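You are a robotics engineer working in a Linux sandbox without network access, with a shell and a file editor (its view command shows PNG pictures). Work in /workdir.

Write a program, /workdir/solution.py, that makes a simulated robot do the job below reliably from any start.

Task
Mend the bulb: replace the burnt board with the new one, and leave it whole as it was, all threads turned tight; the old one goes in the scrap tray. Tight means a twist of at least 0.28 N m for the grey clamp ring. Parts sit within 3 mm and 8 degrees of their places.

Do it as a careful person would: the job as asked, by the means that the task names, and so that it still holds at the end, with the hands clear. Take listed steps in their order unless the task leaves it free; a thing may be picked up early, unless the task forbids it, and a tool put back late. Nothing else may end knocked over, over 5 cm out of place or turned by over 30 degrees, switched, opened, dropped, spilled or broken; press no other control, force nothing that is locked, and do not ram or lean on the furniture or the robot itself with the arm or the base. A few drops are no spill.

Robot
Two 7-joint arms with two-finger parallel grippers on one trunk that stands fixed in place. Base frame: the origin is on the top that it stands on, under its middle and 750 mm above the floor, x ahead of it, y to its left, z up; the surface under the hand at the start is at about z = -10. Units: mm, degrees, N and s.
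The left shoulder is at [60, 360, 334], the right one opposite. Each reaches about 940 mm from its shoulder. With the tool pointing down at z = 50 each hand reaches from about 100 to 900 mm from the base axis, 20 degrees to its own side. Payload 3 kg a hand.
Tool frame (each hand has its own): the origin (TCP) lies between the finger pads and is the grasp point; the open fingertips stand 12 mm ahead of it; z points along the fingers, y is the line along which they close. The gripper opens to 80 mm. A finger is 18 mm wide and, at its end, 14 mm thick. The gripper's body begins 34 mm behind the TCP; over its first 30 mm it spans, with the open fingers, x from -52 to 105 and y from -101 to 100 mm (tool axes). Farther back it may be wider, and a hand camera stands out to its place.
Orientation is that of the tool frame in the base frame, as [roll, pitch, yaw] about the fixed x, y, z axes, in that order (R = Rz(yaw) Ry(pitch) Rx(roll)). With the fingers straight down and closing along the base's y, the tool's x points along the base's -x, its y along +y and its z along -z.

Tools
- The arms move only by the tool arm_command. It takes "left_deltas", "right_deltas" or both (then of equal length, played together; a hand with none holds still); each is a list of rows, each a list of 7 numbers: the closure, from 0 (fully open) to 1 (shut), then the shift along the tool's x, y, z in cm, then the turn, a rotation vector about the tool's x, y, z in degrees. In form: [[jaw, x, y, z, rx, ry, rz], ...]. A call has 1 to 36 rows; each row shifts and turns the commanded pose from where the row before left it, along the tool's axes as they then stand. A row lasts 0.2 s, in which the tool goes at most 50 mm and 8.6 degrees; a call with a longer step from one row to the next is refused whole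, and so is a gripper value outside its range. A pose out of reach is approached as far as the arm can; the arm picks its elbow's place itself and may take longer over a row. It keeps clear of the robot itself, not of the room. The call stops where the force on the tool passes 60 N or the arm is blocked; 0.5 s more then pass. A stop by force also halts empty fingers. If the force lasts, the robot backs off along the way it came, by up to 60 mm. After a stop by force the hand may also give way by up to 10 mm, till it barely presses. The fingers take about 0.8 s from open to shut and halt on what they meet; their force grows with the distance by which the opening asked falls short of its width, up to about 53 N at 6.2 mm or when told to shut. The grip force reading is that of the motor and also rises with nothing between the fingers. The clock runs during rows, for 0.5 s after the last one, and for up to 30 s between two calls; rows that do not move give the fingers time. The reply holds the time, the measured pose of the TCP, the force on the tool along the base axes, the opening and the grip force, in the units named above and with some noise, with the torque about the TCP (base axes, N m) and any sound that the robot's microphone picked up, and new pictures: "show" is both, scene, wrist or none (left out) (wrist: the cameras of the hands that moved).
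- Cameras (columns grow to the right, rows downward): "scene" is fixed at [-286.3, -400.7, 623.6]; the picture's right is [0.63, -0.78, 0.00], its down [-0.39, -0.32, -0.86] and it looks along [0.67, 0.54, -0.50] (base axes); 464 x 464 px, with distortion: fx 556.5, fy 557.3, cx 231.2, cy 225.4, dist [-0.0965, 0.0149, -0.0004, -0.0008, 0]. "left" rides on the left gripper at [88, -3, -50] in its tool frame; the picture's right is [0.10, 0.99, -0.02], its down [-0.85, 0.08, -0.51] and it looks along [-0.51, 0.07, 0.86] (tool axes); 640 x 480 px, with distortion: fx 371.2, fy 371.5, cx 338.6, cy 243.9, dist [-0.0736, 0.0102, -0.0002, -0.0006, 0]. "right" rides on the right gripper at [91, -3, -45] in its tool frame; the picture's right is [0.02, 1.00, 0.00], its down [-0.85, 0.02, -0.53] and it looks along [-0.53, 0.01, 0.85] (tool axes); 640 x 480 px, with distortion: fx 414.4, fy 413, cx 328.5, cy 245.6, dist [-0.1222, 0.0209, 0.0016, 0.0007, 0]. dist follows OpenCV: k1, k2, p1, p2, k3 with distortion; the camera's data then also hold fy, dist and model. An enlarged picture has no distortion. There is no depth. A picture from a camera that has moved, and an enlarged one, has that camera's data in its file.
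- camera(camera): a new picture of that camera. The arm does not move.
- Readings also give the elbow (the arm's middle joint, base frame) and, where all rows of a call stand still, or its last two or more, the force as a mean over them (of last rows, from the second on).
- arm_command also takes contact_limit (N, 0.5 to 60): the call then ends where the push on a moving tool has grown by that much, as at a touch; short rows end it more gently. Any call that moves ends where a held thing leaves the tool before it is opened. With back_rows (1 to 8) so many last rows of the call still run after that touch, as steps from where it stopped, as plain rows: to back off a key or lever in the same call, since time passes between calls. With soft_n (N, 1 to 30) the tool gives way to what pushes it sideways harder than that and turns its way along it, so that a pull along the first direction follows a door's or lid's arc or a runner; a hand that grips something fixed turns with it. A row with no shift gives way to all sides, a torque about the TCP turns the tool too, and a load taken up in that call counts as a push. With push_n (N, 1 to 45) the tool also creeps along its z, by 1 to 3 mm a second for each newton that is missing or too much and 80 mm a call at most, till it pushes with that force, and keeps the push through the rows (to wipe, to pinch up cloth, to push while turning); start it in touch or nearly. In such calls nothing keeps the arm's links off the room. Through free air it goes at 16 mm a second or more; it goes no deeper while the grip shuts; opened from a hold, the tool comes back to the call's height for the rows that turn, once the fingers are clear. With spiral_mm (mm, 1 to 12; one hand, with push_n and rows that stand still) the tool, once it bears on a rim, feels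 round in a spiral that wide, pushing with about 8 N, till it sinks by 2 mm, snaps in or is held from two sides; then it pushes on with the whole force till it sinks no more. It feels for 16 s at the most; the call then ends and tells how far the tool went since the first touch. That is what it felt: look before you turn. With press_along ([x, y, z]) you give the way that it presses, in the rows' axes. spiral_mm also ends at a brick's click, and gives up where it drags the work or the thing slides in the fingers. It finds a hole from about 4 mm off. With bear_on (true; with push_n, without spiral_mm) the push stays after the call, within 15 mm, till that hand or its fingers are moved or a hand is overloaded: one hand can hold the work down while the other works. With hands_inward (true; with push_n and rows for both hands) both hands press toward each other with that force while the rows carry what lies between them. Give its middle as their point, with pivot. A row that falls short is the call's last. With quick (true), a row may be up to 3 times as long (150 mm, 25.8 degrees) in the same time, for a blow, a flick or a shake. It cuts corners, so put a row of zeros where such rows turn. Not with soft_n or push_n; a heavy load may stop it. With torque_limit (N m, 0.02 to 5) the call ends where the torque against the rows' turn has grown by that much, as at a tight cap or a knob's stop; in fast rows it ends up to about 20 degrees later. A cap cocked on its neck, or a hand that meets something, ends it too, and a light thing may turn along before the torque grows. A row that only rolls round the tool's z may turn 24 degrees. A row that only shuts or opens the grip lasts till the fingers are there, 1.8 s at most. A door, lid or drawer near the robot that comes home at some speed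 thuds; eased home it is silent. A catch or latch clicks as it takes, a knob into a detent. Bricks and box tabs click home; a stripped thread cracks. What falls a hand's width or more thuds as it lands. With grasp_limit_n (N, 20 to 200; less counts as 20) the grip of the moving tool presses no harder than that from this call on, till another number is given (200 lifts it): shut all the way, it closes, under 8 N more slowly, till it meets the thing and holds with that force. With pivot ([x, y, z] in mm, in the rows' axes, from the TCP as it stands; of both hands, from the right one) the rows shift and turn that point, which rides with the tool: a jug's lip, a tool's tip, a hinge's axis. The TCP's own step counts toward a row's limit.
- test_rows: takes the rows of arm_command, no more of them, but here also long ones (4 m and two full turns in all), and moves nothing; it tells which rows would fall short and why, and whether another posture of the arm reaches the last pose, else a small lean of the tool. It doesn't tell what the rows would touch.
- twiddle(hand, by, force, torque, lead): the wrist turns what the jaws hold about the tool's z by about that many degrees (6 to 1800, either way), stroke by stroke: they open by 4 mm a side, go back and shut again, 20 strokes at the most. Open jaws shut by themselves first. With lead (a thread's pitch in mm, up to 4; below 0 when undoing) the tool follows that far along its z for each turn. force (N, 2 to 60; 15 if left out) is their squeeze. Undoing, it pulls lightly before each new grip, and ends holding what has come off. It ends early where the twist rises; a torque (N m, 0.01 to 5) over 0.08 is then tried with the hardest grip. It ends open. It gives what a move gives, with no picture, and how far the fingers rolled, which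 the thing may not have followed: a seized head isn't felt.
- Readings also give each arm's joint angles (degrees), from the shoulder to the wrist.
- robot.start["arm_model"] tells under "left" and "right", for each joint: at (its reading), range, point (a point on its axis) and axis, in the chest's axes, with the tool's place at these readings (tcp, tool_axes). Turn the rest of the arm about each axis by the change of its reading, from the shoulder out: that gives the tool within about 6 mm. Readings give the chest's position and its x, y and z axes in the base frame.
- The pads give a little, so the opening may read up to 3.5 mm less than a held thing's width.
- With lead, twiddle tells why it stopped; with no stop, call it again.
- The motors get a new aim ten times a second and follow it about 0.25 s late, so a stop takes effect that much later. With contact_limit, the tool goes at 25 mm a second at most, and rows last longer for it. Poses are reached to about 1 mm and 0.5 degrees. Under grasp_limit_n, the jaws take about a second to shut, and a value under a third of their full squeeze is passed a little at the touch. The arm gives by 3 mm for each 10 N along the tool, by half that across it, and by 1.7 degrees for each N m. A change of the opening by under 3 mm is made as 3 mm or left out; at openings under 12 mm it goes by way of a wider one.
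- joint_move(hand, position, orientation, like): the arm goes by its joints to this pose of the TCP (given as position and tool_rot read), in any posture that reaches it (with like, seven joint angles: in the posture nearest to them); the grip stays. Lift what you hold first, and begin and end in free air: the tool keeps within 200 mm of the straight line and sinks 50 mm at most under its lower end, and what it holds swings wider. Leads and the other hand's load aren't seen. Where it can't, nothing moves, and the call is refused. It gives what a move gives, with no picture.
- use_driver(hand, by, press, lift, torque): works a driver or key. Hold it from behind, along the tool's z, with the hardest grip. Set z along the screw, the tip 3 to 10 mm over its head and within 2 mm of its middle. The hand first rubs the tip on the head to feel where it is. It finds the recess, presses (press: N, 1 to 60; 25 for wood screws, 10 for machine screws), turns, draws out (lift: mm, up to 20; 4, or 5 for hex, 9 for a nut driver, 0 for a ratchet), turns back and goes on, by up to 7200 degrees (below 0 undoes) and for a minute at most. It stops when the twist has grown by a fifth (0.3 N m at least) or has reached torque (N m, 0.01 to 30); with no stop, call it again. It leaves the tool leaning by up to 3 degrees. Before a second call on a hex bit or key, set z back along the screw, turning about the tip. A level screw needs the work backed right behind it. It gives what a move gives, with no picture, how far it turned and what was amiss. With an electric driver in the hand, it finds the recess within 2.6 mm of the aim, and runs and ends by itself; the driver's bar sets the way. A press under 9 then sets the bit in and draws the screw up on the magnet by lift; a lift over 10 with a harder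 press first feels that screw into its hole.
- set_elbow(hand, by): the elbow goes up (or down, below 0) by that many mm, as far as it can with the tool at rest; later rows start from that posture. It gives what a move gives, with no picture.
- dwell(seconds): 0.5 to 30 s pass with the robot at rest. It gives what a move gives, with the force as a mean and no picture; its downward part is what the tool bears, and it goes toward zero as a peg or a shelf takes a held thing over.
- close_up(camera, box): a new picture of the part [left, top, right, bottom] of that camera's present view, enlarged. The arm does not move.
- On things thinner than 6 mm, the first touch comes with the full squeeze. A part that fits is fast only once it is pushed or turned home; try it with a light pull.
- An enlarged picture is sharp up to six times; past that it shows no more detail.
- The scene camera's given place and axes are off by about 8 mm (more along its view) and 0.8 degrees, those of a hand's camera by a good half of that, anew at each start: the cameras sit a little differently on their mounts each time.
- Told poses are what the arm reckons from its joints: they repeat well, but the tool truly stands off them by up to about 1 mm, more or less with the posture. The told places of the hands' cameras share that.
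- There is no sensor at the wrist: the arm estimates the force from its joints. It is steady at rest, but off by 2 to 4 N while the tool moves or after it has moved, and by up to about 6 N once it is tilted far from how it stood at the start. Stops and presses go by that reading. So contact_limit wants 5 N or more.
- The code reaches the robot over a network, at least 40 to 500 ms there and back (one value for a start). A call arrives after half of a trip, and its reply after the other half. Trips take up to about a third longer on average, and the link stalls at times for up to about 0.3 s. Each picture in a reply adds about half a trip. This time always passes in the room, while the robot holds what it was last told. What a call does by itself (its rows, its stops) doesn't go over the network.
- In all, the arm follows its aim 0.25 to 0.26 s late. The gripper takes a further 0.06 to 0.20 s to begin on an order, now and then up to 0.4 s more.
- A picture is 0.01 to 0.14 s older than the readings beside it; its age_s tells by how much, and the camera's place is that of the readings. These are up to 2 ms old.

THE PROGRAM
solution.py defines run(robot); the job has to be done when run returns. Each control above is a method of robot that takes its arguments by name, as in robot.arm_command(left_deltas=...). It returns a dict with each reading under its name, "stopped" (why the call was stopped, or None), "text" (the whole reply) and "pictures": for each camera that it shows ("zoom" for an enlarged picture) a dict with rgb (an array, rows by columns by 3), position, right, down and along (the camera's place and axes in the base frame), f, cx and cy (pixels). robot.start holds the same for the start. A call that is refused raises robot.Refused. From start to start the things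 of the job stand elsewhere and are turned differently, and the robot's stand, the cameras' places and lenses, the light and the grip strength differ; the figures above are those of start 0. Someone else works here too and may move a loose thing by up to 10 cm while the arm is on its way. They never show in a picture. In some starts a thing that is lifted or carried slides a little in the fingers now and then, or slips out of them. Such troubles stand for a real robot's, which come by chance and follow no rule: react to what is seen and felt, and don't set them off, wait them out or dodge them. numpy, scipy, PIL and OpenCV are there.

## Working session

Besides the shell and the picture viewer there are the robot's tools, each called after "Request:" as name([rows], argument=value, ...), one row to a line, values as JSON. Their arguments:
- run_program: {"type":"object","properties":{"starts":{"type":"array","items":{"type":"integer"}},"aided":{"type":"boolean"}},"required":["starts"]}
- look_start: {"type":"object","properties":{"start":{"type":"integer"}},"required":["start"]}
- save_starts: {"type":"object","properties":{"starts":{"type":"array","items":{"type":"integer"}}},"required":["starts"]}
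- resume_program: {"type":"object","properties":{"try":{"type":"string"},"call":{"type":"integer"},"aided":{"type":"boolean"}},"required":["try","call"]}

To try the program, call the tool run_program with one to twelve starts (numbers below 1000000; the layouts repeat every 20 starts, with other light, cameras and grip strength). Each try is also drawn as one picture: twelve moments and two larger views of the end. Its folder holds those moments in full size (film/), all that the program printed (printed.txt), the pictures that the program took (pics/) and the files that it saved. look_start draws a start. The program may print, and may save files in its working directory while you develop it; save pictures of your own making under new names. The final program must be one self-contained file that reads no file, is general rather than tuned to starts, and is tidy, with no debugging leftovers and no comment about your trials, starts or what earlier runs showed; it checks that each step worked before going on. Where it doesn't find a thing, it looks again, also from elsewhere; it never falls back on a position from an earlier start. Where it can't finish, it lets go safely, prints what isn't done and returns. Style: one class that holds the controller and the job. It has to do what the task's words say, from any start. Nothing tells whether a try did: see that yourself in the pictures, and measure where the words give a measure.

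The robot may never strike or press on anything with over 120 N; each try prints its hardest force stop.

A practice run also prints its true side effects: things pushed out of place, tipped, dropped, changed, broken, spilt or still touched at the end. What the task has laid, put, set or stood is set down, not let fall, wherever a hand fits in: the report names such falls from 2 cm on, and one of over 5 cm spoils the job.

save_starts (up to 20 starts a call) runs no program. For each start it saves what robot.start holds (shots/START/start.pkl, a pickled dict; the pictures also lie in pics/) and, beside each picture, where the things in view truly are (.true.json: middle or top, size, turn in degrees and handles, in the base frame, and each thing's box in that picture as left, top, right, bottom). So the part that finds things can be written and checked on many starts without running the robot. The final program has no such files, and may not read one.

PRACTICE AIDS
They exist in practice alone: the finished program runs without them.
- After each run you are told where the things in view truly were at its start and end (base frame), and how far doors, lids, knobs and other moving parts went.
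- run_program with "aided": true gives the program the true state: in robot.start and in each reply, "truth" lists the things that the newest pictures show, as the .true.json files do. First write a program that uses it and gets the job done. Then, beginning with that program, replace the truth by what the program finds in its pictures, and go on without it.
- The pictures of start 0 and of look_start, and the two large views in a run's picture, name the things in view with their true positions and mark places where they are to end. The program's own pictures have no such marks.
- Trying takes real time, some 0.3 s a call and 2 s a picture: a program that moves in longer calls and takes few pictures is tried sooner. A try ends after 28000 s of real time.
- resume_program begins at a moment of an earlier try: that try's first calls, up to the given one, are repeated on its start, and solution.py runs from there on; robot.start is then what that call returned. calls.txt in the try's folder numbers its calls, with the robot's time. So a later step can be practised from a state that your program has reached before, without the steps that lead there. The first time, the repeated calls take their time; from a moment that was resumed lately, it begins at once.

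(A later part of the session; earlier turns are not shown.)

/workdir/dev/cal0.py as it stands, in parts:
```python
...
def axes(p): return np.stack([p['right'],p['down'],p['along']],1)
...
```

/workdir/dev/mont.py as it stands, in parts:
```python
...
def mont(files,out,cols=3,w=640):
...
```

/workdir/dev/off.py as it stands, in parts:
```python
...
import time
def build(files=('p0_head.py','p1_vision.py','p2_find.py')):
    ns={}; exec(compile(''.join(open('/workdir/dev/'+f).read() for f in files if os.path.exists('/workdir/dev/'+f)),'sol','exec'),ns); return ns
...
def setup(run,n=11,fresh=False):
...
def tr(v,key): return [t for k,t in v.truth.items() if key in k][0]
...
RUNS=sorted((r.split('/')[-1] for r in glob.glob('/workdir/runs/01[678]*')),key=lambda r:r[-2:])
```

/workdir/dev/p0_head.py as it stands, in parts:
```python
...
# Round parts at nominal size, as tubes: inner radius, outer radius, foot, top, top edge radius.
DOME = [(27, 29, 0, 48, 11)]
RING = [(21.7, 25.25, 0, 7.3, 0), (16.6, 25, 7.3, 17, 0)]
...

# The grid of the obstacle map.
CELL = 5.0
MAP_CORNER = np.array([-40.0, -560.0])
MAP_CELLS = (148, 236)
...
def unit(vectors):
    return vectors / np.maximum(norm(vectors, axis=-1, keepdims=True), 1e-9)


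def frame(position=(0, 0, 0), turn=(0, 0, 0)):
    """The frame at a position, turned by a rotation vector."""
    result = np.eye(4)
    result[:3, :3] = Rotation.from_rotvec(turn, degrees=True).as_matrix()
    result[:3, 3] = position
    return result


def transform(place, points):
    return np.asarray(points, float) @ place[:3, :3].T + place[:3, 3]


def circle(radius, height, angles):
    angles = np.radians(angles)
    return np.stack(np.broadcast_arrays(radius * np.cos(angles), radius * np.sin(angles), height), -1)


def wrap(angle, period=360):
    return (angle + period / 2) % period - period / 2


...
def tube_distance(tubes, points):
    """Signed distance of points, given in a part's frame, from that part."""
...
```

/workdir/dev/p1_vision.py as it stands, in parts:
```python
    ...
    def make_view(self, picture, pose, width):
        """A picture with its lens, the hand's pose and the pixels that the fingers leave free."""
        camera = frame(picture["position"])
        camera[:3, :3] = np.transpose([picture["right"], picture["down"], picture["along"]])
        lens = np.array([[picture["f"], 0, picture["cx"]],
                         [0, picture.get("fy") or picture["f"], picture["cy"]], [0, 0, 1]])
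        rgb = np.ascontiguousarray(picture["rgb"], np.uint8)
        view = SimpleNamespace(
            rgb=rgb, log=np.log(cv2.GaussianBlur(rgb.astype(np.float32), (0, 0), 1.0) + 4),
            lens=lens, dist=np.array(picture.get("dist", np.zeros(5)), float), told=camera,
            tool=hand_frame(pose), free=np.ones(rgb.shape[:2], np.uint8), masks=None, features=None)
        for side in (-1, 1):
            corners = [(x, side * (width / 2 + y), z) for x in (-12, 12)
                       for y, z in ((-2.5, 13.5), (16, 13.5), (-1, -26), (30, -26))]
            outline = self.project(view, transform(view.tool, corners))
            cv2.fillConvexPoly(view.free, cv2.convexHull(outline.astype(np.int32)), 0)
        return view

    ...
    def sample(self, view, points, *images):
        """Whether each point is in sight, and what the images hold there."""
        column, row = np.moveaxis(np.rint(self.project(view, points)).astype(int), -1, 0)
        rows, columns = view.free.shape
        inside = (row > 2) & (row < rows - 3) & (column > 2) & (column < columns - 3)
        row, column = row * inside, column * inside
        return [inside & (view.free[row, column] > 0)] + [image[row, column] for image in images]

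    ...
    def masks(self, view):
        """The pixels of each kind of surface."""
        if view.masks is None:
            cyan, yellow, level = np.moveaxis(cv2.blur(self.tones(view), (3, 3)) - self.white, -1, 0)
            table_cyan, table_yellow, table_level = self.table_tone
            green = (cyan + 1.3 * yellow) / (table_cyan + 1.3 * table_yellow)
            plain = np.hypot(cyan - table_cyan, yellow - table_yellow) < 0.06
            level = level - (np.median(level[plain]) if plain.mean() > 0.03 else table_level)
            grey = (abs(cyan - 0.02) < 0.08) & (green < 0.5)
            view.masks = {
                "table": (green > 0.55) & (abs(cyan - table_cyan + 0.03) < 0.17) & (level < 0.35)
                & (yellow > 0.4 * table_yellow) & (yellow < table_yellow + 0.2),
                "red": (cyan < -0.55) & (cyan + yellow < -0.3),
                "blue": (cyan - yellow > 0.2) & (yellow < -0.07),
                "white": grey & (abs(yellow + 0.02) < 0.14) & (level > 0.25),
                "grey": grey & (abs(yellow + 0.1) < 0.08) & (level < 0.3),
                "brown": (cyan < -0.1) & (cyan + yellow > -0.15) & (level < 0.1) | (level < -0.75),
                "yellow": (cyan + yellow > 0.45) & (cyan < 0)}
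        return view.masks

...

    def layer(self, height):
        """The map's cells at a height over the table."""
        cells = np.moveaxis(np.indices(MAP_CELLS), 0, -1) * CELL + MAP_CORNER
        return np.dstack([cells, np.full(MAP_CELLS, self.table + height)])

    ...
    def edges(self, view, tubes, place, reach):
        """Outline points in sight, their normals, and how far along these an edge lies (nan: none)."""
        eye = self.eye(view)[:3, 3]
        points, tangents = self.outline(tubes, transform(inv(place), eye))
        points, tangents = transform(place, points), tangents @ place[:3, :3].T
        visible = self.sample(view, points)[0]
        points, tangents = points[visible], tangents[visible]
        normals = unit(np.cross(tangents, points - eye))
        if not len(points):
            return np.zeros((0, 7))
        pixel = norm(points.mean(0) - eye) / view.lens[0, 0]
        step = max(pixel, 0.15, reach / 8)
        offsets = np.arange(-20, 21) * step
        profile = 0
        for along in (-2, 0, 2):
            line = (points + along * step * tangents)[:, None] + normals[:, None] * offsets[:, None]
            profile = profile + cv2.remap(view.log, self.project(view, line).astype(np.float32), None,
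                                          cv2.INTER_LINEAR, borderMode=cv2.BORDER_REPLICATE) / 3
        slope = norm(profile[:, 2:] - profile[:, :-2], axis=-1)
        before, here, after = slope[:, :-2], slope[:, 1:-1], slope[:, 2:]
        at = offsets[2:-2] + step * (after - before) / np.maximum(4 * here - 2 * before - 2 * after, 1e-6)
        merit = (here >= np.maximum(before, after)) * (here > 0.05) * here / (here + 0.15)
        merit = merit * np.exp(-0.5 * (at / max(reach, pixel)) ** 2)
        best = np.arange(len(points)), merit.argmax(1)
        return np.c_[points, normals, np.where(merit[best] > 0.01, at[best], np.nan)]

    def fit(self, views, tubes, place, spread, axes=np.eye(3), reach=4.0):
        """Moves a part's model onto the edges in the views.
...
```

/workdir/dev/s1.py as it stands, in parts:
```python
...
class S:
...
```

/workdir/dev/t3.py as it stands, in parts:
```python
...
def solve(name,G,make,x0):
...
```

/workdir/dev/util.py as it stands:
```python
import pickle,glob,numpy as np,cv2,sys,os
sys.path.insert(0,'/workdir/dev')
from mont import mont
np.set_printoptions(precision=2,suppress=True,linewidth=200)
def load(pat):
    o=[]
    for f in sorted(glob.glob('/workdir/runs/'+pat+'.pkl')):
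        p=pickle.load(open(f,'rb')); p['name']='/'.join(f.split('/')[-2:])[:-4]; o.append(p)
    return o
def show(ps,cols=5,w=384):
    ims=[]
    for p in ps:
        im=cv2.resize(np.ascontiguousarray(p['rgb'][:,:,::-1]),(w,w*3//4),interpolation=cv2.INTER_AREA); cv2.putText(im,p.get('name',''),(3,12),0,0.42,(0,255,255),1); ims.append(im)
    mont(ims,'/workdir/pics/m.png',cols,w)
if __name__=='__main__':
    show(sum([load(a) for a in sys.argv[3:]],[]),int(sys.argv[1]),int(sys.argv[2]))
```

```bash
cd /workdir/dev; python3 - <<'E'
s=open('p0_head.py').read()
a=s.index("DOME = ["); b=s.index("# The grid")
s=s[:a]+'''DOME = [(27, 29, 0, 46.8, 10.8)]
HEAD = [(0, 29, -4.3, 46.8, 10.8)]
RING = [(21.3, 25.1, 0.5, 8.2, 0), (17, 25, 8.2, 16.8, 0)]
BOARD = [(0, 19.8, 0, 1.5, 0), (0, 5.8, 1.5, 21, 1), (0, 5, 20, 21, 0)]
SOCKET = [(0, 29, -4, 0.3, 0), (0, 21, 0.3, 5.6, 0)]
FLANGE_HEIGHT = 82.0
SEAT_HEIGHT = 5.6
PIN_RADIUS = 10.5
LED_RADIUS = 15.0

'''+s[b:]
open('p0_head.py','w').write(s)
s=open('p1_vision.py').read()
a=s.index("            view.masks = {"); b=s.index("    def layer(")
s=s[:a]+'''            table = ((green > 0.55) & (abs(cyan - table_cyan + 0.03) < 0.17) & (level < 0.35)
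                     & (yellow > 0.4 * table_yellow) & (yellow < table_yellow + 0.2))
            worn = (abs(cyan - table_cyan + 0.15) < 0.15) & (yellow > table_yellow) & (abs(level) < 0.4)
            table = ndimage.binary_propagation(ndimage.binary_erosion(table, iterations=4), mask=table | worn)
            white = grey & (abs(yellow + 0.02) < 0.14) & (level > 0.2)
            blue = (cyan - yellow > 0.2) & (yellow < -0.07)
            brown = (cyan < -0.1) & (cyan + yellow > -0.15) & (level < 0.1)
            view.masks = {
                "table": ndimage.binary_erosion(table), "blue": blue, "white": white,
                "red": (cyan < -0.55) & (cyan + yellow < -0.3),
                "grey": grey & (abs(yellow + 0.1) < 0.08) & (level < 0.3),
                "new": ndimage.binary_closing(white | blue, iterations=6),
                "burnt": ndimage.binary_closing(brown | grey & (level < -0.5), iterations=6)}
        return view.masks

    def share(self, views, kind, points):
        """The share of the views in which each point shows this kind of surface."""
        hits, seen = np.zeros((2,) + points.shape[:-1])
        for view in views:
            visible, hit = self.sample(view, points, self.masks(view)[kind])
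            hits += hit & visible
            seen += visible
        return hits / np.maximum(seen, min(2, len(views)))

'''+s[b:]
open('p1_vision.py','w').write(s)
E
cat > p2_find.py <<'E'
    # ------------------------------------------------------------------ finding things

    @staticmethod
    def peaks(score, least, count):
        """The indices of the highest separate peaks of a score over the map."""
        found = np.argwhere((score == ndimage.maximum_filter(score, 11)) & (score > least))
        return sorted(map(tuple, found), key=lambda cell: -score[cell])[:count]

    def find_bulb(self, views):
        """A white dome over a blue vice: sets the bulb's frame, its size and the way its plate lies."""
        white, blue = self.share(views, "white", self.layer(105)), self.share(views, "blue", self.layer(32))
        score = (cv2.blur(white, (7, 7)) - cv2.blur(white, (25, 25))) * cv2.blur(blue, (13, 13))
        fits = []
        for cell, size in product(self.peaks(score, 0.01, 3), (0.9, 0.95, 1.0, 1.05, 1.1)):
            guess = frame(self.layer(FLANGE_HEIGHT * size)[cell])
            place, growth, support = self.fit(views, np.multiply(HEAD, size), guess, [8, 8, 8, 0, 0, 0, 0.05], reach=6)
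            fits.append((support, size * growth, place))
        support, self.size, self.bulb = max(fits, key=lambda fit: fit[0], default=(0, 1.0, None))
        if support < 0.55:
            return False
        rim = np.clip(circle(100, 0, np.arange(0, 360, 4)), [-62, -42, 0], [62, 42, 0]) * self.size
        plates = [frame([*self.bulb[:2, 3], self.table + 10], [0, 0, yaw]) for yaw in range(0, 180, 2)]
        self.plate = min(plates, key=lambda plate: self.share(views, "green", transform(plate, rim)).sum())
        return True

    def find_tray(self, views):
        """The red tray: sets its frame and its half length and width."""
        labels, count = ndimage.label(self.share(views, "red", self.layer(20)) > 0.6)
        for label in range(1, count + 1):
            cells = self.layer(0)[labels == label][:, :2].astype(np.float32)
            middle, sides, yaw = cv2.minAreaRect(cells)
            if 60 < min(sides) and 85 < max(sides) < 170 and len(cells) * CELL ** 2 > 0.8 * np.prod(sides):
                self.tray = frame([*middle, self.table], [0, 0, yaw])
                self.tray_half = np.array(sides) / 2 + 1
                return True
        return False

    def sightings(self, part, views):
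        """Places where something of a part's colour and size lies, the likeliest first."""
        heights = np.arange(5, 130, 10)
        points = np.stack([self.layer(height) for height in heights], 2)
        share = self.share(views, part.colour, points)
        span = 2 * int(part.radius * 0.8 / CELL) + 1
        inner = ndimage.uniform_filter(share, (span, span, 1))
        score = inner * (inner - ndimage.uniform_filter(share, (2 * span + 3, 2 * span + 3, 1)))
        score[(norm(points[..., :2] - self.bulb[:2, 3], axis=-1) > 80) & (heights > 40)] = 0
        score[ndimage.binary_erosion(self.solid[:, :, 20], iterations=3)] = 0
        return [points[cell] for cell in self.peaks(score, 0.05, 5)]

    def recognise(self, part, views, centre):
        """How a part lies near a point, on whichever face, and how well that fits the views."""
        cube = centre + np.moveaxis(np.mgrid[-28:29, -28:29, -28:29], 0, -1) * 2.5
        hull = ndimage.gaussian_filter(self.share(views, part.colour, cube) ** 2 * (cube[..., 2] > self.table - 3), 0.8)
        tilts = [(tilt, yaw) for tilt in range(0, 181, 15)
                 for yaw in np.linspace(0, 360, 1 + int(23 * np.sin(np.radians(tilt))), endpoint=False)]
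        turns = Rotation.from_rotvec([circle(tilt, 0, yaw) for tilt, yaw in tilts], degrees=True)
        skins = np.einsum("nij,pj->npi", turns.as_matrix(), part.skin - part.middle)
        middles = np.zeros((len(tilts), 3))
        for step in (16, 8, 8, 4, 4, 4, 2, 2, 2, 1, 1):
            options = middles[:, None] + step * np.r_[np.zeros((1, 3)), np.eye(3), -np.eye(3)]
            cells = np.moveaxis(options[:, :, None] + skins[:, None], -1, 0) / 2.5 + 28
            cover = ndimage.map_coordinates(hull, cells, order=1).mean(-1)
            middles = options[np.arange(len(tilts)), cover.argmax(1)]
        results = []
        for i in {0, len(tilts) - 1, *np.argsort(-cover.max(1))[:10]}:
            guess = frame(centre + middles[i], turns[i].as_rotvec(degrees=True)) @ frame(-part.middle)
            place, _, support = self.fit(views, part.tubes, guess, [5, 5, 5, 8, 8, 8, 0], reach=3)
            results.append((place, support * self.cover(part, views, place)))
        return max(results, key=lambda result: result[1])

    def cover(self, part, views, place):
        """The share of a part so placed that shows its colour."""
        skin = transform(place, part.middle + 0.92 * (part.skin - part.middle))
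        seen = np.concatenate([self.sample(view, skin, self.masks(view)[part.colour]) for view in views], 1)
        return seen.all(0).sum() / max(seen[0].sum(), 20)

    def yellow_spots(self, view, place, radius):
        """The rays to small yellow things near a frame, and where they cross its x-y plane."""
        eye = self.eye(view)
        yellow = view.log[..., :2].min(-1) - view.log[..., 2]
        visible, around = self.sample(view, transform(place, circle(18, 0, np.arange(0, 360, 5))), yellow)
        plain = np.clip(np.median(around[visible]), -0.1, 0.2) if visible.any() else 0
        _, _, stats, pixels = cv2.connectedComponentsWithStats((yellow > plain + 0.4).astype(np.uint8))
        rays = self.rays(view, np.nan_to_num(pixels)) @ eye[:3, :3].T
        depths = (place[:3, 3] - eye[:3, 3]) @ place[:3, 2] / (rays @ place[:3, 2])
        areas = stats[:, cv2.CC_STAT_AREA] * (depths / view.lens[0, 0]) ** 2 * (rays @ eye[:3, 2]) ** 3
        spots = transform(inv(place), eye[:3, 3] + rays * depths[:, None])[:, :2]
        keep = (areas > 2.5) & (areas < 25) & (norm(spots, axis=1) < radius)
        return rays[keep], spots[keep]

    def fit_leds(self, view, guess, spread, axes=np.eye(3)):
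        """The new board's place from its ring of LEDs, with x through its holes; None if not there."""
        leds = circle(LED_RADIUS, 2.0, np.arange(15, 360, 30)) * self.size
        rays, spots = self.yellow_spots(view, guess @ frame([0, 0, leds[0, 2]]), 32)
        spots, pattern = spots @ [1, 1j], leds[:, :2] @ [1, 1j]
        best, place = 3.0, None
        for (a, b), other in product(combinations(spots, 2), pattern[[2, 3, 4, -2, -3, -4]]):
            turn = (b - a) / (other - pattern[0])
            middle = a - turn * pattern[0]
            merit = np.exp(-abs(middle + turn * pattern[:, None] - spots).min(1) ** 2 / 2).sum()
            if merit > best and abs(abs(turn) - 1) < 0.15:
                best, place = merit, guess @ frame([middle.real, middle.imag, 0], [0, 0, np.angle(turn, deg=True)])
        if place is None:
            return None

        def placed(change):
            change = (change * spread).reshape(2, 3) @ axes.T
            return frame(place[:3, 3] + change[0], change[1]) @ frame(-place[:3, 3]) @ place

        def misses(change):
            lines = transform(placed(change), leds) - self.eye(view)[:3, 3]
            return np.cross(lines[:, None], rays)

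        change = np.zeros(6)
        for tolerance in (3.0, 1.2, 0.5):
            pairs = norm(misses(change), axis=-1) < tolerance
            if pairs.sum() < 4:
                return None
            change = least_squares(lambda x: np.r_[misses(x)[pairs].ravel() / 0.1, x], change, loss="soft_l1").x
        options = [placed(change) @ frame(turn=[0, 0, spin]) for spin in range(0, 180, 30)]
        return max(options, key=lambda option: self.chip_contrast(view, option))

    def chip_contrast(self, view, place):
        """How much darker a board so placed is where its two chips should be than beside them."""
        angles = np.arange(0, 360, 3)
        points = circle(10.3, 2.2, angles) * self.size
        eye = transform(inv(place), self.eye(view)[:3, 3])
        sight = points[:, None] + unit(eye - points)[:, None] * np.arange(40)[:, None]
        visible, level = self.sample(view, transform(place, points), view.log[..., 1])
        visible &= tube_distance(self.new.tubes[1:], sight).min(1) > 0.8
        if not visible.any():
            return 0.0
        return (np.median(level[visible]) - level)[visible & (abs(wrap(angles - 90, 180)) < 13)].sum()

    def find_pins(self, views):
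        """The frame of the board's seat, with x through the two pins; None if they are not seen."""
        level = self.bulb @ frame([0, 0, (SEAT_HEIGHT + 4) * self.size])
        sights, first = [], None
        for view in views:
            rays, spots = self.yellow_spots(view, level, (PIN_RADIUS + 4) * self.size)
            if len(spots) == 2:
                first = spots[0] if first is None else first
                sights.append((self.eye(view)[:3, 3], rays[np.argsort(spots @ first)]))
        if len(sights) < 2:
            return None
        pins = []
        for side in (0, 1):
            across = [(np.eye(3) - np.outer(rays[side], rays[side]), eye) for eye, rays in sights]
            pins.append(np.linalg.solve(sum(a for a, _ in across), sum(a @ eye for a, eye in across)))
        line, middle = pins[1] - pins[0], np.mean(pins, 0)
        if abs(norm(line) - 2 * PIN_RADIUS * self.size) > 2:
            return None
        return frame([*middle[:2], self.bulb[2, 3] + SEAT_HEIGHT * self.size],
                     [0, 0, np.degrees(np.arctan2(line[1], line[0]))])

    # ------------------------------------------------------------------ the room

    def carve(self, views):
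        """Marks as empty all space through which the views show the table; the rest may be solid."""
        for view in views:
            cells = np.argwhere(~self.empty)
            points = cells * CELL + [*MAP_CORNER, self.table + CELL]
            self.empty[tuple(cells.T)] = np.all(self.sample(view, points, self.masks(view)["table"]), 0)
        standing = np.logical_and.accumulate(~self.empty, 2)
        self.solid = ndimage.maximum_filter(standing, (15, 15, 1)) & ~self.empty

    def chart(self):
        """Takes the things of the job out of the map, and works out the distance to all the rest."""
        cells = self.layer(0)
        self.empty[norm(cells[..., :2] - self.bulb[:2, 3], axis=-1) < 88 * self.size] = True
        self.empty[(abs(transform(inv(self.tray), cells)[..., :2]) < self.tray_half + 18).all(-1), :24] = True
        if self.new.place is not None:
            self.empty[norm(cells[..., :2] - self.new.place[:2, 3], axis=-1) < 36, :16] = True
        self.carve([])
        self.distances = ndimage.distance_transform_edt(~self.solid, CELL).astype(np.float32)

E
sed -i 's/            table = ((green > 0.55) \& (abs(cyan - table_cyan + 0.03)/            paint = ((green > 0.55) \& (abs(cyan - table_cyan + 0.03)/; s/ndimage.binary_erosion(table, iterations=4), mask=table | worn)/ndimage.binary_erosion(paint, iterations=4), mask=paint | worn)/; s/"table": ndimage.binary_erosion(table), "blue"/"table": ndimage.binary_erosion(table), "green": paint, "blue"/' p1_vision.py
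cat >> p0_head.py <<'E'
    def make_part(self, name, tubes, colour, grip_height, grip_width):
        """A loose part at this bulb's size. Its place is None while it is not known."""
        tubes = np.multiply(tubes, self.size)
        skin = []
        for inner, outer, foot, top, edge in tubes[:2]:
            for radius, height in ((outer, foot), (outer, (foot + top) / 2), (outer, top - edge), (outer - edge, top)):
                skin.append(circle(radius, height, np.arange(0, 360, 20)))
        return SimpleNamespace(
            name=name, tubes=tubes, colour=colour, skin=np.concatenate(skin), radius=tubes[:, 1].max(),
            height=tubes[:, 3].max(), middle=np.array([0, 0, tubes[:, 3].max() / 2]),
            grip_height=grip_height * self.size, grip_width=grip_width * self.size, place=None)

E
cat >> off.py <<'E'
def parts(m):
    m.dome=m.make_part('dome',DOME,'white',28,58); m.ring=m.make_part('ring',RING,'grey',17,50); m.new=m.make_part('new board',BOARD,'new',22,11.5); m.old=m.make_part('burnt',BOARD,'burnt',22,11.5)
E
cat > t4.py <<'E'
from off import *
ims=[]
for r in RUNS:
    t=time.time(); m,vs=setup(r); v=vs[-1]; d=tr(v,'dome'); ok=m.find_bulb(vs); parts(m); ok2=m.find_tray(vs); T=tr(v,'tray')
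    m.empty=np.zeros(MAP_CELLS+(62,),bool); m.carve(vs); S=m.sightings(m.new,vs); b=np.array(tr(v,'new board')['centre'])
    R=[m.recognise(m.new,vs,s) for s in S[:2]]; m.new.place=R[0][0]; m.chart()
    print(r[-2:],ok,m.bulb[:3,3]-[*d['centre'][:2],d['foot_top_z'][0]],round(m.size*58-d['size'][0],1),round(wrap(np.degrees(np.arctan2(*m.plate[1::-1,0]))-d['yaw'],180)),'tray',m.tray[:2,3]-T['centre'][:2],np.sort(m.tray_half*2)[::-1]-T['size'][:2],'board',[int(norm(s-b)) for s in S],[round(x[1],2) for x in R],R[0][0][:2,3]-b[:2],round(R[0][0][2,2],2),round(time.time()-t))
    H=(m.solid*np.arange(1,63)).max(2); im=cv2.resize(cv2.applyColorMap((H*4).astype(np.uint8),cv2.COLORMAP_TURBO),None,fx=2,fy=2,interpolation=0)
    for k,o in v.truth.items():
        P=cv2.boxPoints((tuple(o['centre'][:2]),tuple(o['size'][:2]),o['yaw'])); cv2.polylines(im,[((P-MAP_CORNER)/2.5)[:,::-1].astype(np.int32)],True,(255,255,255))
    ims.append(cv2.copyMakeBorder(im,0,58,0,0,0))
mont(ims,'../pics/m.png',5,384)
E
python3 t4.py | sed 's/np.float64//g; s/  */ /g'
```

```text
20 True [-0.76 1.06 -0.09] 0.2 -1 tray [-0.34 0.72] [3.84 2.19] board [6, 530, 391, 744, 165] [(0.5), (0.46)] [-0.44 0.97] 1.0 8
21 True [-0.48 -0.65 -0.62] 0.8 -2 tray [-0.03 -0.57] [4. 3.23] board [610, 7, 587, 710, 121] [(0.35), (0.53)] [ 197.84 -566.28] 0.7 8
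22 True [-0.34 -0.54 -0.52] 0.9 -2 tray [ 1. -1.] [5. 1.] board [6, 146, 314, 179, 206] [(0.57), (0.19)] [-0.28 -0.64] 1.0 9
23 True [ 0.1 -0.3 -0.37] 0.6 -2 tray [0. 1.5] [4. 0.] board [6, 420, 200, 251, 253] [(0.59), (0.35)] [-0.22 -0.25] 1.0 9
24 True [-0.07 -0.16 -0.24] 1.1 -1 tray [0.32 0.29] [2.8 3.4] board [719, 720, 6, 107, 80] [(0.36), (0.36)] [ 94.41 -717.84] 0.92 8
25 True [-0.69 -0.28 -0.76] 0.8 -2 tray [-0.75 1.25] [ 1.53 -0.15] board [6, 844, 189, 224, 476] [(0.45), (0.3)] [-0.31 0.32] 1.0 8
26 True [-0. -0.37 0.97] 0.7 -2 tray [ 0.38 -0.23] [4.22 1.73] board [6, 137, 492, 398, 462] [(0.52), (0.18)] [ 0.15 -0.22] 1.0 9
27 True [-0.27 -0.51 0.31] 0.4 1 tray [-0.56 -0.2 ] [3.87 2.62] board [5, 624, 432, 364, 162] [(0.54), (0.44)] [-0.25 -0.5 ] 1.0 9
28 True [1.44 0.44 0.64] 1.1 -1 tray [3. 1.5] [2. 1.] board [5, 439, 566, 190, 362] [(0.46), (0.3)] [1.8 0.34] 1.0 9
29 True [-0.42 0.02 -0.67] 0.2 -1 tray [-0.5 2.5] [-0. -2.] board [6, 420, 809, 814, 156] [(0.49), (0.37)] [ 0.45 -0.59] 1.0 9
30 True [-0.78 -0.73 0.61] 1.5 -2 tray [-0.46 -0.7 ] [3.65 3.38] board [6, 544, 662, 93, 495] [(0.5), (0.4)] [-0.75 -1.31] 1.0 8
31 True [0.27 0.05 0.65] 1.0 -3 tray [0.66 0.7 ] [3.15 3.99] board [5, 519, 566, 590, 145] [(0.57), (0.22)] [-0.46 0.11] 1.0 9
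32 True [-0.01 0.66 -0.08] 0.8 -1 tray [0.75 1.25] [1.07 1.39] board [5, 94, 313, 138, 205] [(0.57), (0.19)] [0.34 1.11] 1.0 10
33 True [ 0.85 0.58 -0.08] 0.8 -2 tray [ 0.25 -0.25] [1.52 2.64] board [571, 567, 7, 164, 183] [(0.39), (0.45)] [ 132.73 -557.22] -0.77 8
34 True [-0.81 -0.26 0.41] 0.6 -4 tray [-1.03 -1.12] [7.01 2.18] board [443, 5, 178, 543, 213] [(0.37), (0.53)] [ -5.1 -429.12] 0.74 9
35 True [ 0.32 0.79 -0.2 ] 1.0 -2 tray [1.35 1.38] [5.53 4.18] board [584, 7, 612, 612, 159] [(0.32), (0.44)] [ 205.58 -529.11] -0.99 8
36 True [0.5 0.26 0.11] 0.3 -2 tray [-0.03 0.59] [3.29 3.04] board [432, 6, 221, 446, 252] [(0.48), (0.41)] [ -68.59 -419.74] -0.57 8
37 True [-0.79 0.01 -0.77] 0.3 -3 tray [ 0.33 -0.09] [3.76 1.85] board [5, 99, 611, 123, 136] [(0.5), (0.24)] [-0.8 -0.36] 1.0 9
38 True [-0.07 0.17 -0.34] 0.4 0 tray [1. 0.] [4. 1.] board [5, 378, 151, 462, 186] [(0.56), (0.34)] [-0.23 -0.33] 1.0 9
39 True [ 0.4 -0.97 0.29] 0.6 -2 tray [ 0.56 -0.74] [4.06 2.1 ] board [5, 430, 425, 268, 216] [(0.3), (0.42)] [-3.93 0. ] -0.65 8
```

View /workdir/pics/m.png

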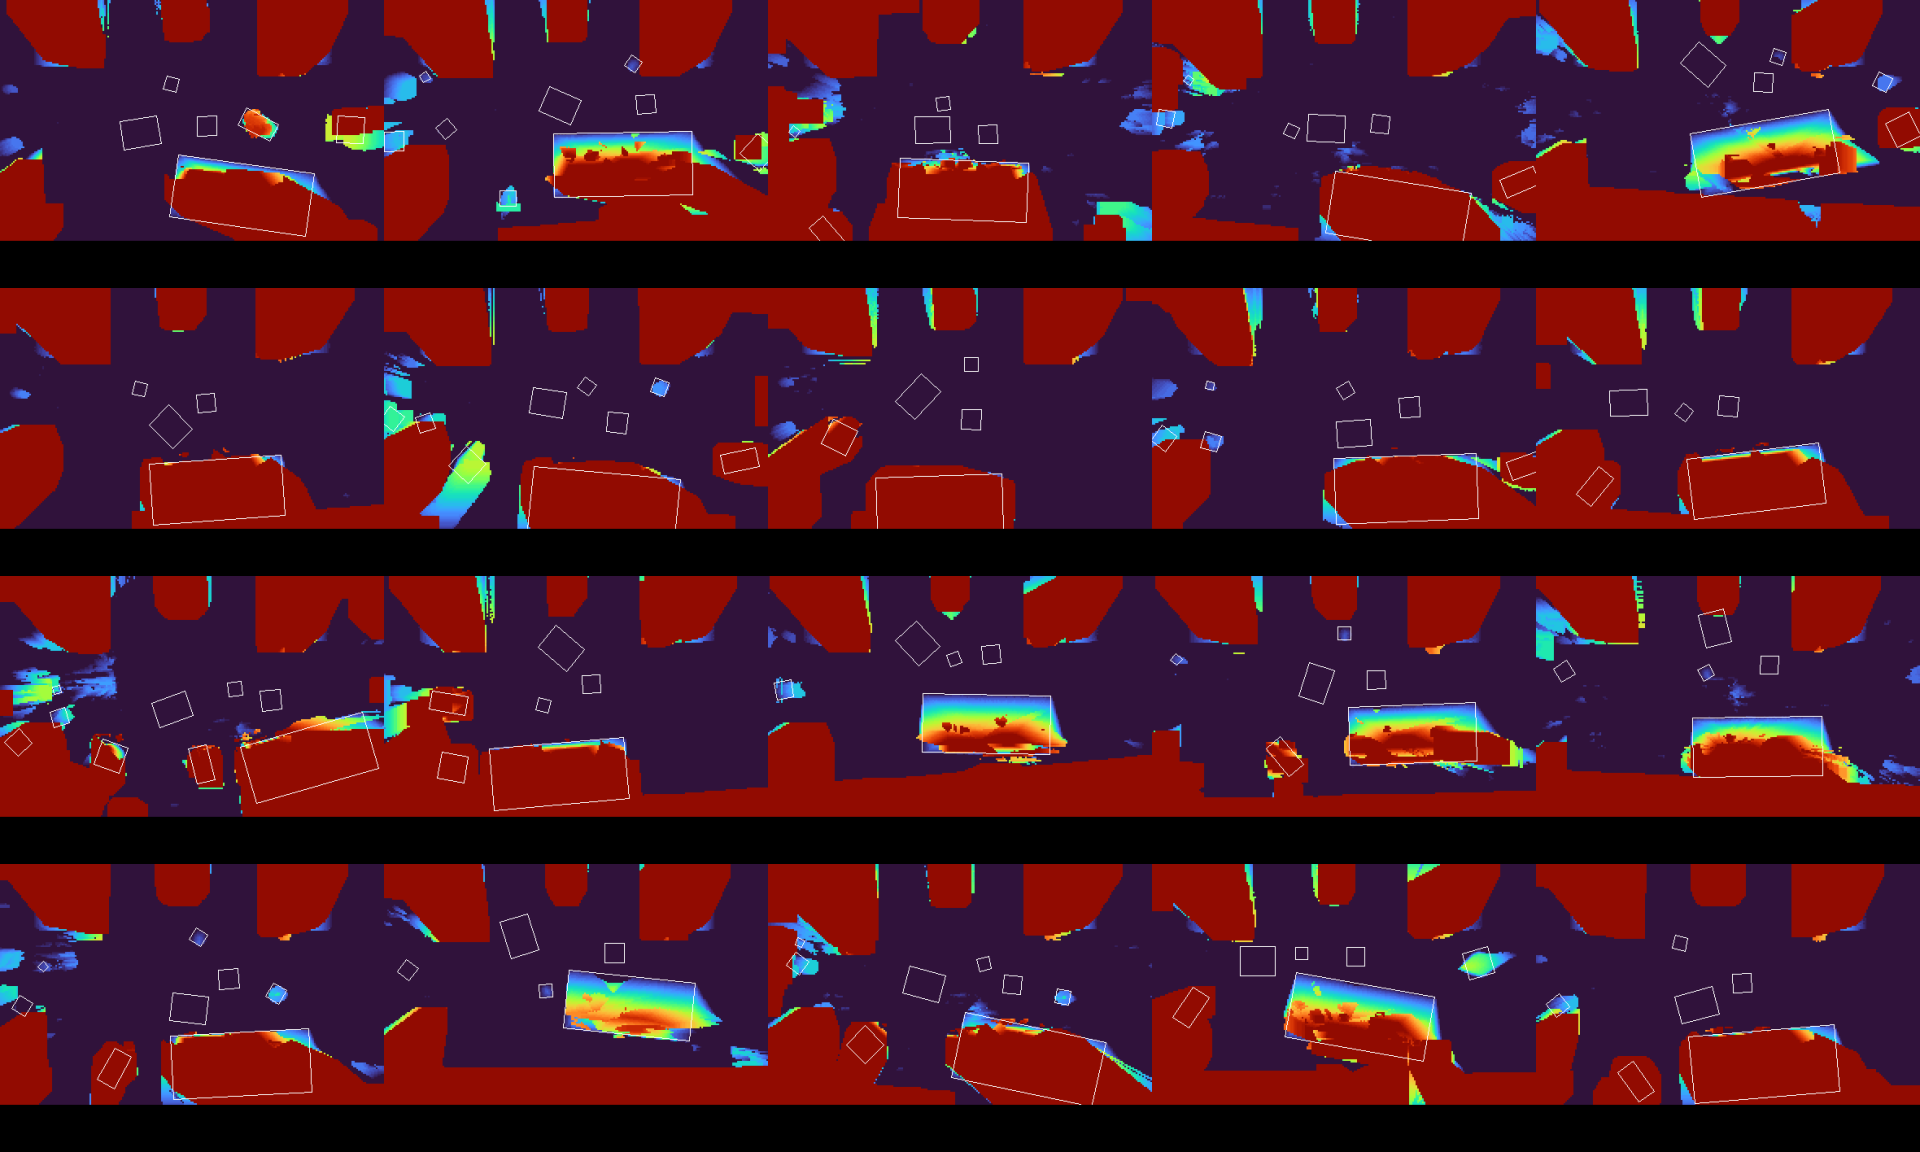

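```bash
cd /workdir/dev; python3 - <<'E'
s=open('p1_vision.py').read()
def rep(a,b):
    global s
    assert a in s,a
    s=s.replace(a,b)
rep("worn = (abs(cyan - table_cyan + 0.15) < 0.15) & (yellow > table_yellow) & (abs(level) < 0.4)",
    "worn = ((abs(cyan - table_cyan + 0.18) < 0.18) & (abs(level) < 0.42)\n                    & (yellow > max(0.12, 0.75 * table_yellow)))")
rep('''            white = grey &''','''            table |= ~ndimage.binary_propagation(ndimage.binary_erosion(~table, iterations=4), mask=~table)
            white = grey &''')
rep('"table": ndimage.binary_erosion(table), ','"table": ndimage.binary_erosion(table, iterations=4), ')
rep('''            rgb=rgb, log=np.log(cv2.GaussianBlur(rgb.astype(np.float32), (0, 0), 1.0) + 4),
''','''            rgb=rgb, log=np.log(cv2.GaussianBlur(rgb.astype(np.float32), (0, 0), 1.0) + 4),
''')
rep('''        slope = norm(profile[:, 2:] - profile[:, :-2], axis=-1)
''','''        contrast = norm(profile[:, 3:-1] - profile[:, 1:-3], axis=-1)
        slope = norm(np.exp(profile[:, 2:]) - np.exp(profile[:, :-2]), axis=-1)
''')
rep("(here > 0.05) * here / (here + 0.15)","(contrast > 0.05) * contrast / (contrast + 0.15)")
open('p1_vision.py','w').write(s)
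s=open('p2_find.py').read()
rep('''    def sightings(self, part, views):
        """Places where something of a part's colour and size lies, the likeliest first."""''','''    def sightings(self, part, views, near):
        """Places where something of a part's colour and size lies, the likeliest first."""''')
rep('''        return [points[cell] for cell in self.peaks(score, 0.05, 5)]''','''        score *= (score > 0.05) * np.exp(-norm(points[..., :2] - near[:2], axis=-1) / 400)
        return [points[cell] for cell in self.peaks(score, 0, 4)]''')
rep('''        """Takes the things of the job out of the map, and works out the distance to all the rest."""
        cells = self.layer(0)
''','''        """Takes the robot and the things of the job out of the map; works out the distance to the rest."""
        cells = self.layer(0)
        ahead, aside = cells[..., 0], abs(cells[..., 1])
        self.empty[(ahead < 90) | (ahead < 185) & (aside > 220)] = True
''')
open('p2_find.py','w').write(s)
E
sed -i 's/S=m.sightings(m.new,vs);/S=m.sightings(m.new,vs,m.bulb[:3,3]);/; s/R=\[m.recognise(m.new,vs,s) for s in S\[:2\]\]; m.new.place=R\[0\]\[0\]/m.new.place=frame(S[0])/; s/,\[round(x\[1\],2) for x in R\],R\[0\]\[0\]\[:2,3\]-b\[:2\],round(R\[0\]\[0\]\[2,2\],2)//' t4.py
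cat > t5.py <<'E'
from off import *
yaw=lambda P:np.degrees(np.arctan2(P[1,0],P[0,0]))
for s in (1,2,4,9):
    m,vs=setup(f'012_start{s}',12); m.find_bulb(vs[:12]); parts(m); d=tr(vs[0],'dome'); seat=m.find_pins([v for v in vs if v.tag=='pins_z'])
    print(s,round(m.size,3),m.bulb[:3,3],'pins',seat[:3,3],round(wrap(yaw(seat)-d['yaw'],180),1))
    for v in vs:
        if v.tag in('new_lo_z','new_lo','new_hi','new_a_z','new_b_z','new_c_z','new_in_z'):
            t=tr(v,'new board'); c=np.r_[t['centre'][:2],t['foot_top_z'][0]]; P=m.fit_leds(v,frame(c+[4,-3,1]),[5,5,5,4,4,30])
            print('  ',v.tag,None if P is None else (P[:3,3]-c,round(wrap(yaw(P)-t['yaw'],180),1),np.degrees(P[:2,2]),np.sort([m.chip_contrast(v,P@frame(turn=[0,0,a])) for a in range(0,180,30)])[-2:]))
    for part,key,tags in((m.ring,'ring',('ring_hi','ring_lo','tray')),(m.dome,'dome',('dome_hi','dome_lo','ring_a')),(m.old,'burnt',('tray','new_hi'))):
        g=[v for v in vs if v.tag in tags]
        if len(g)>1:
            t=tr([v for v in g if v.tag==tags[0]][0],key); P,q=m.recognise(part,g,np.array(t['centre'])+[8,-9,4]); print('  rec',key,P[:3,3]-np.r_[t['centre'][:2],t['foot_top_z'][0]],P[:3,2],round(q,2))
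E
(python3 t4.py | sed 's/np.float64//g; s/  */ /g' | cut -d' ' -f1-7,14- > /tmp/t4.txt) & python3 t5.py | sed 's/np.float64//g; s/array//g; s/  */ /g; s/, dtype=float32//'; wait; grep -o "board \[[0-9]*" /tmp/t4.txt | tr '\n' ' '
```

```text
1 0.983 [280.86 244.18 78.4 ] pins [280.46 244.27 83.9 ] -0.1
 new_hi (([ 1.01, 0.41, -1.71]), (0.1), ([-0.24, 0.7 ]), ([10.58, 13.74]))
 new_lo (([ 1.12, 0.52, -2.08]), (0.3), ([0.26, 0.02]), ([11.5 , 14.07]))
 new_lo_z (([ 0.98, 0.62, -1.28]), (0.4), ([ 0.04, -0.08]), ([15.08, 15.87]))
 rec burnt [-17.69 -6.22 15.5 ] [ 0.87 -0.39 0.3 ] 0.54
2 0.99 [373.22 115.99 80.61] pins [373.08 115.6 86.15] 0.5
 new_hi (([ 1.13, 0.01, -2.81]), (-0.5), ([-0.15, 0.5 ]), ([10.67, 13.7 ]))
 new_lo (([ 0.25, 0.55, -1.76]), (-0.5), ([-0.02, 0.2 ]), ([ 4.21, 31.82]))
 new_lo_z None
 new_hi (([ 1.02, 0.58, -3.17]), (-0.6), ([-0.01, 0.7 ]), ([ 6.39, 23.28]))
 new_lo (([ 0.79, 0.2 , -1.63]), (-0.7), ([-0.15, 0.08]), ([ 6.85, 29.14]))
 new_lo_z (([ 0.66, 0.26, -1.46]), (-0.6), ([-0.13, 0.09]), ([ 8.91, 28.17]))
 new_a_z (([ 1.01, 0.74, -0.95]), (-0.5), ([0.09, 0.01]), ([ 1.56, 16.31]))
 new_b_z (([ 1. , 0.45, -0.91]), (-0.1), ([ 0.12, -0.32]), ([ 1.87, 17.22]))
 new_c_z (([ 1.01, 0.95, -0.97]), (-0.1), ([ 0.24, -0.06]), ([ 1.38, 15.4 ]))
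 new_in_z (([ 1.14, 0.75, -1.58]), (-0.4), ([-0.1 , 0.05]), ([ 4.34, 26.69]))
 rec ring [ 0.33 0.06 -0.41] [-0.01 -0.01 1. ] 0.78
 rec dome [ 0.23 -0.32 0.32] [ 0. -0. 1.] 0.82
 rec burnt [-0.73 -0.11 12.24] [-0.75 -0.05 -0.66] 0.5
4 1.007 [214.27 137.84 82.5 ] pins [213.61 138.7 88.14] -0.3
 new_hi (([-0.34, 1.15, -1.63]), (0.4), ([-0.09, -0.19]), ([12.76, 13.92]))
 new_lo (([-0.25, 1.47, 0.21]), (0.5), ([0.19, 0.14]), ([14.16, 17.63]))
 new_lo_z (([-0.35, 1.5 , 0.43]), (0.4), ([-0.03, 0.02]), ([12.44, 17.32]))
 rec burnt [-4.5 10.59 12.23] [ 0.86 -0.42 0.28] 0.51
9 1.024 [322.88 32.36 76.82] pins [322.85 32.64 82.55] 0.4
 new_hi (([-1.11, 0.25, -1.28]), (0.0), ([-0.55, -0.1 ]), ([ 5.96, 25.12]))
 new_lo (([-1. , 0.11, -0.4 ]), (0.1), ([-0.14, -0.04]), ([ 3.35, 26.35]))
 new_lo_z (([-0.99, -0.05, -0.26]), (0.0), ([-0.06, -0.08]), ([ 4. , 25.84]))
 new_a_z (([-0.65, -0.14, 0.01]), (-89.9), ([-0.52, 0.54]), ([1.02, 1.72]))
 new_b_z (([-0.34, 0.93, -0.61]), (-29.8), ([0.36, 0.63]), ([0.47, 0.64]))
 new_c_z (([ 0.07, 1.48, -0.19]), (-89.7), ([0.47, 0.81]), ([0.52, 0.74]))
 new_in_z (([ 0.28, 0.79, -0.23]), (0.4), ([ 0.03, -0.09]), ([ 3.17, 29.92]))
 rec ring [ 0.19 -0.03 1.68] [-0. -0.01 1. ] 0.48
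 rec dome [-0.21 0.47 1.23] [0.01 0. 1. ] 0.91
 rec burnt [-12.69 -13.95 16.78] [0.96 0.1 0.25] 0.48
board [6 board [251 board [189 board [6 board [5 board [6 board [5 board [7 board [6 board [5 
```

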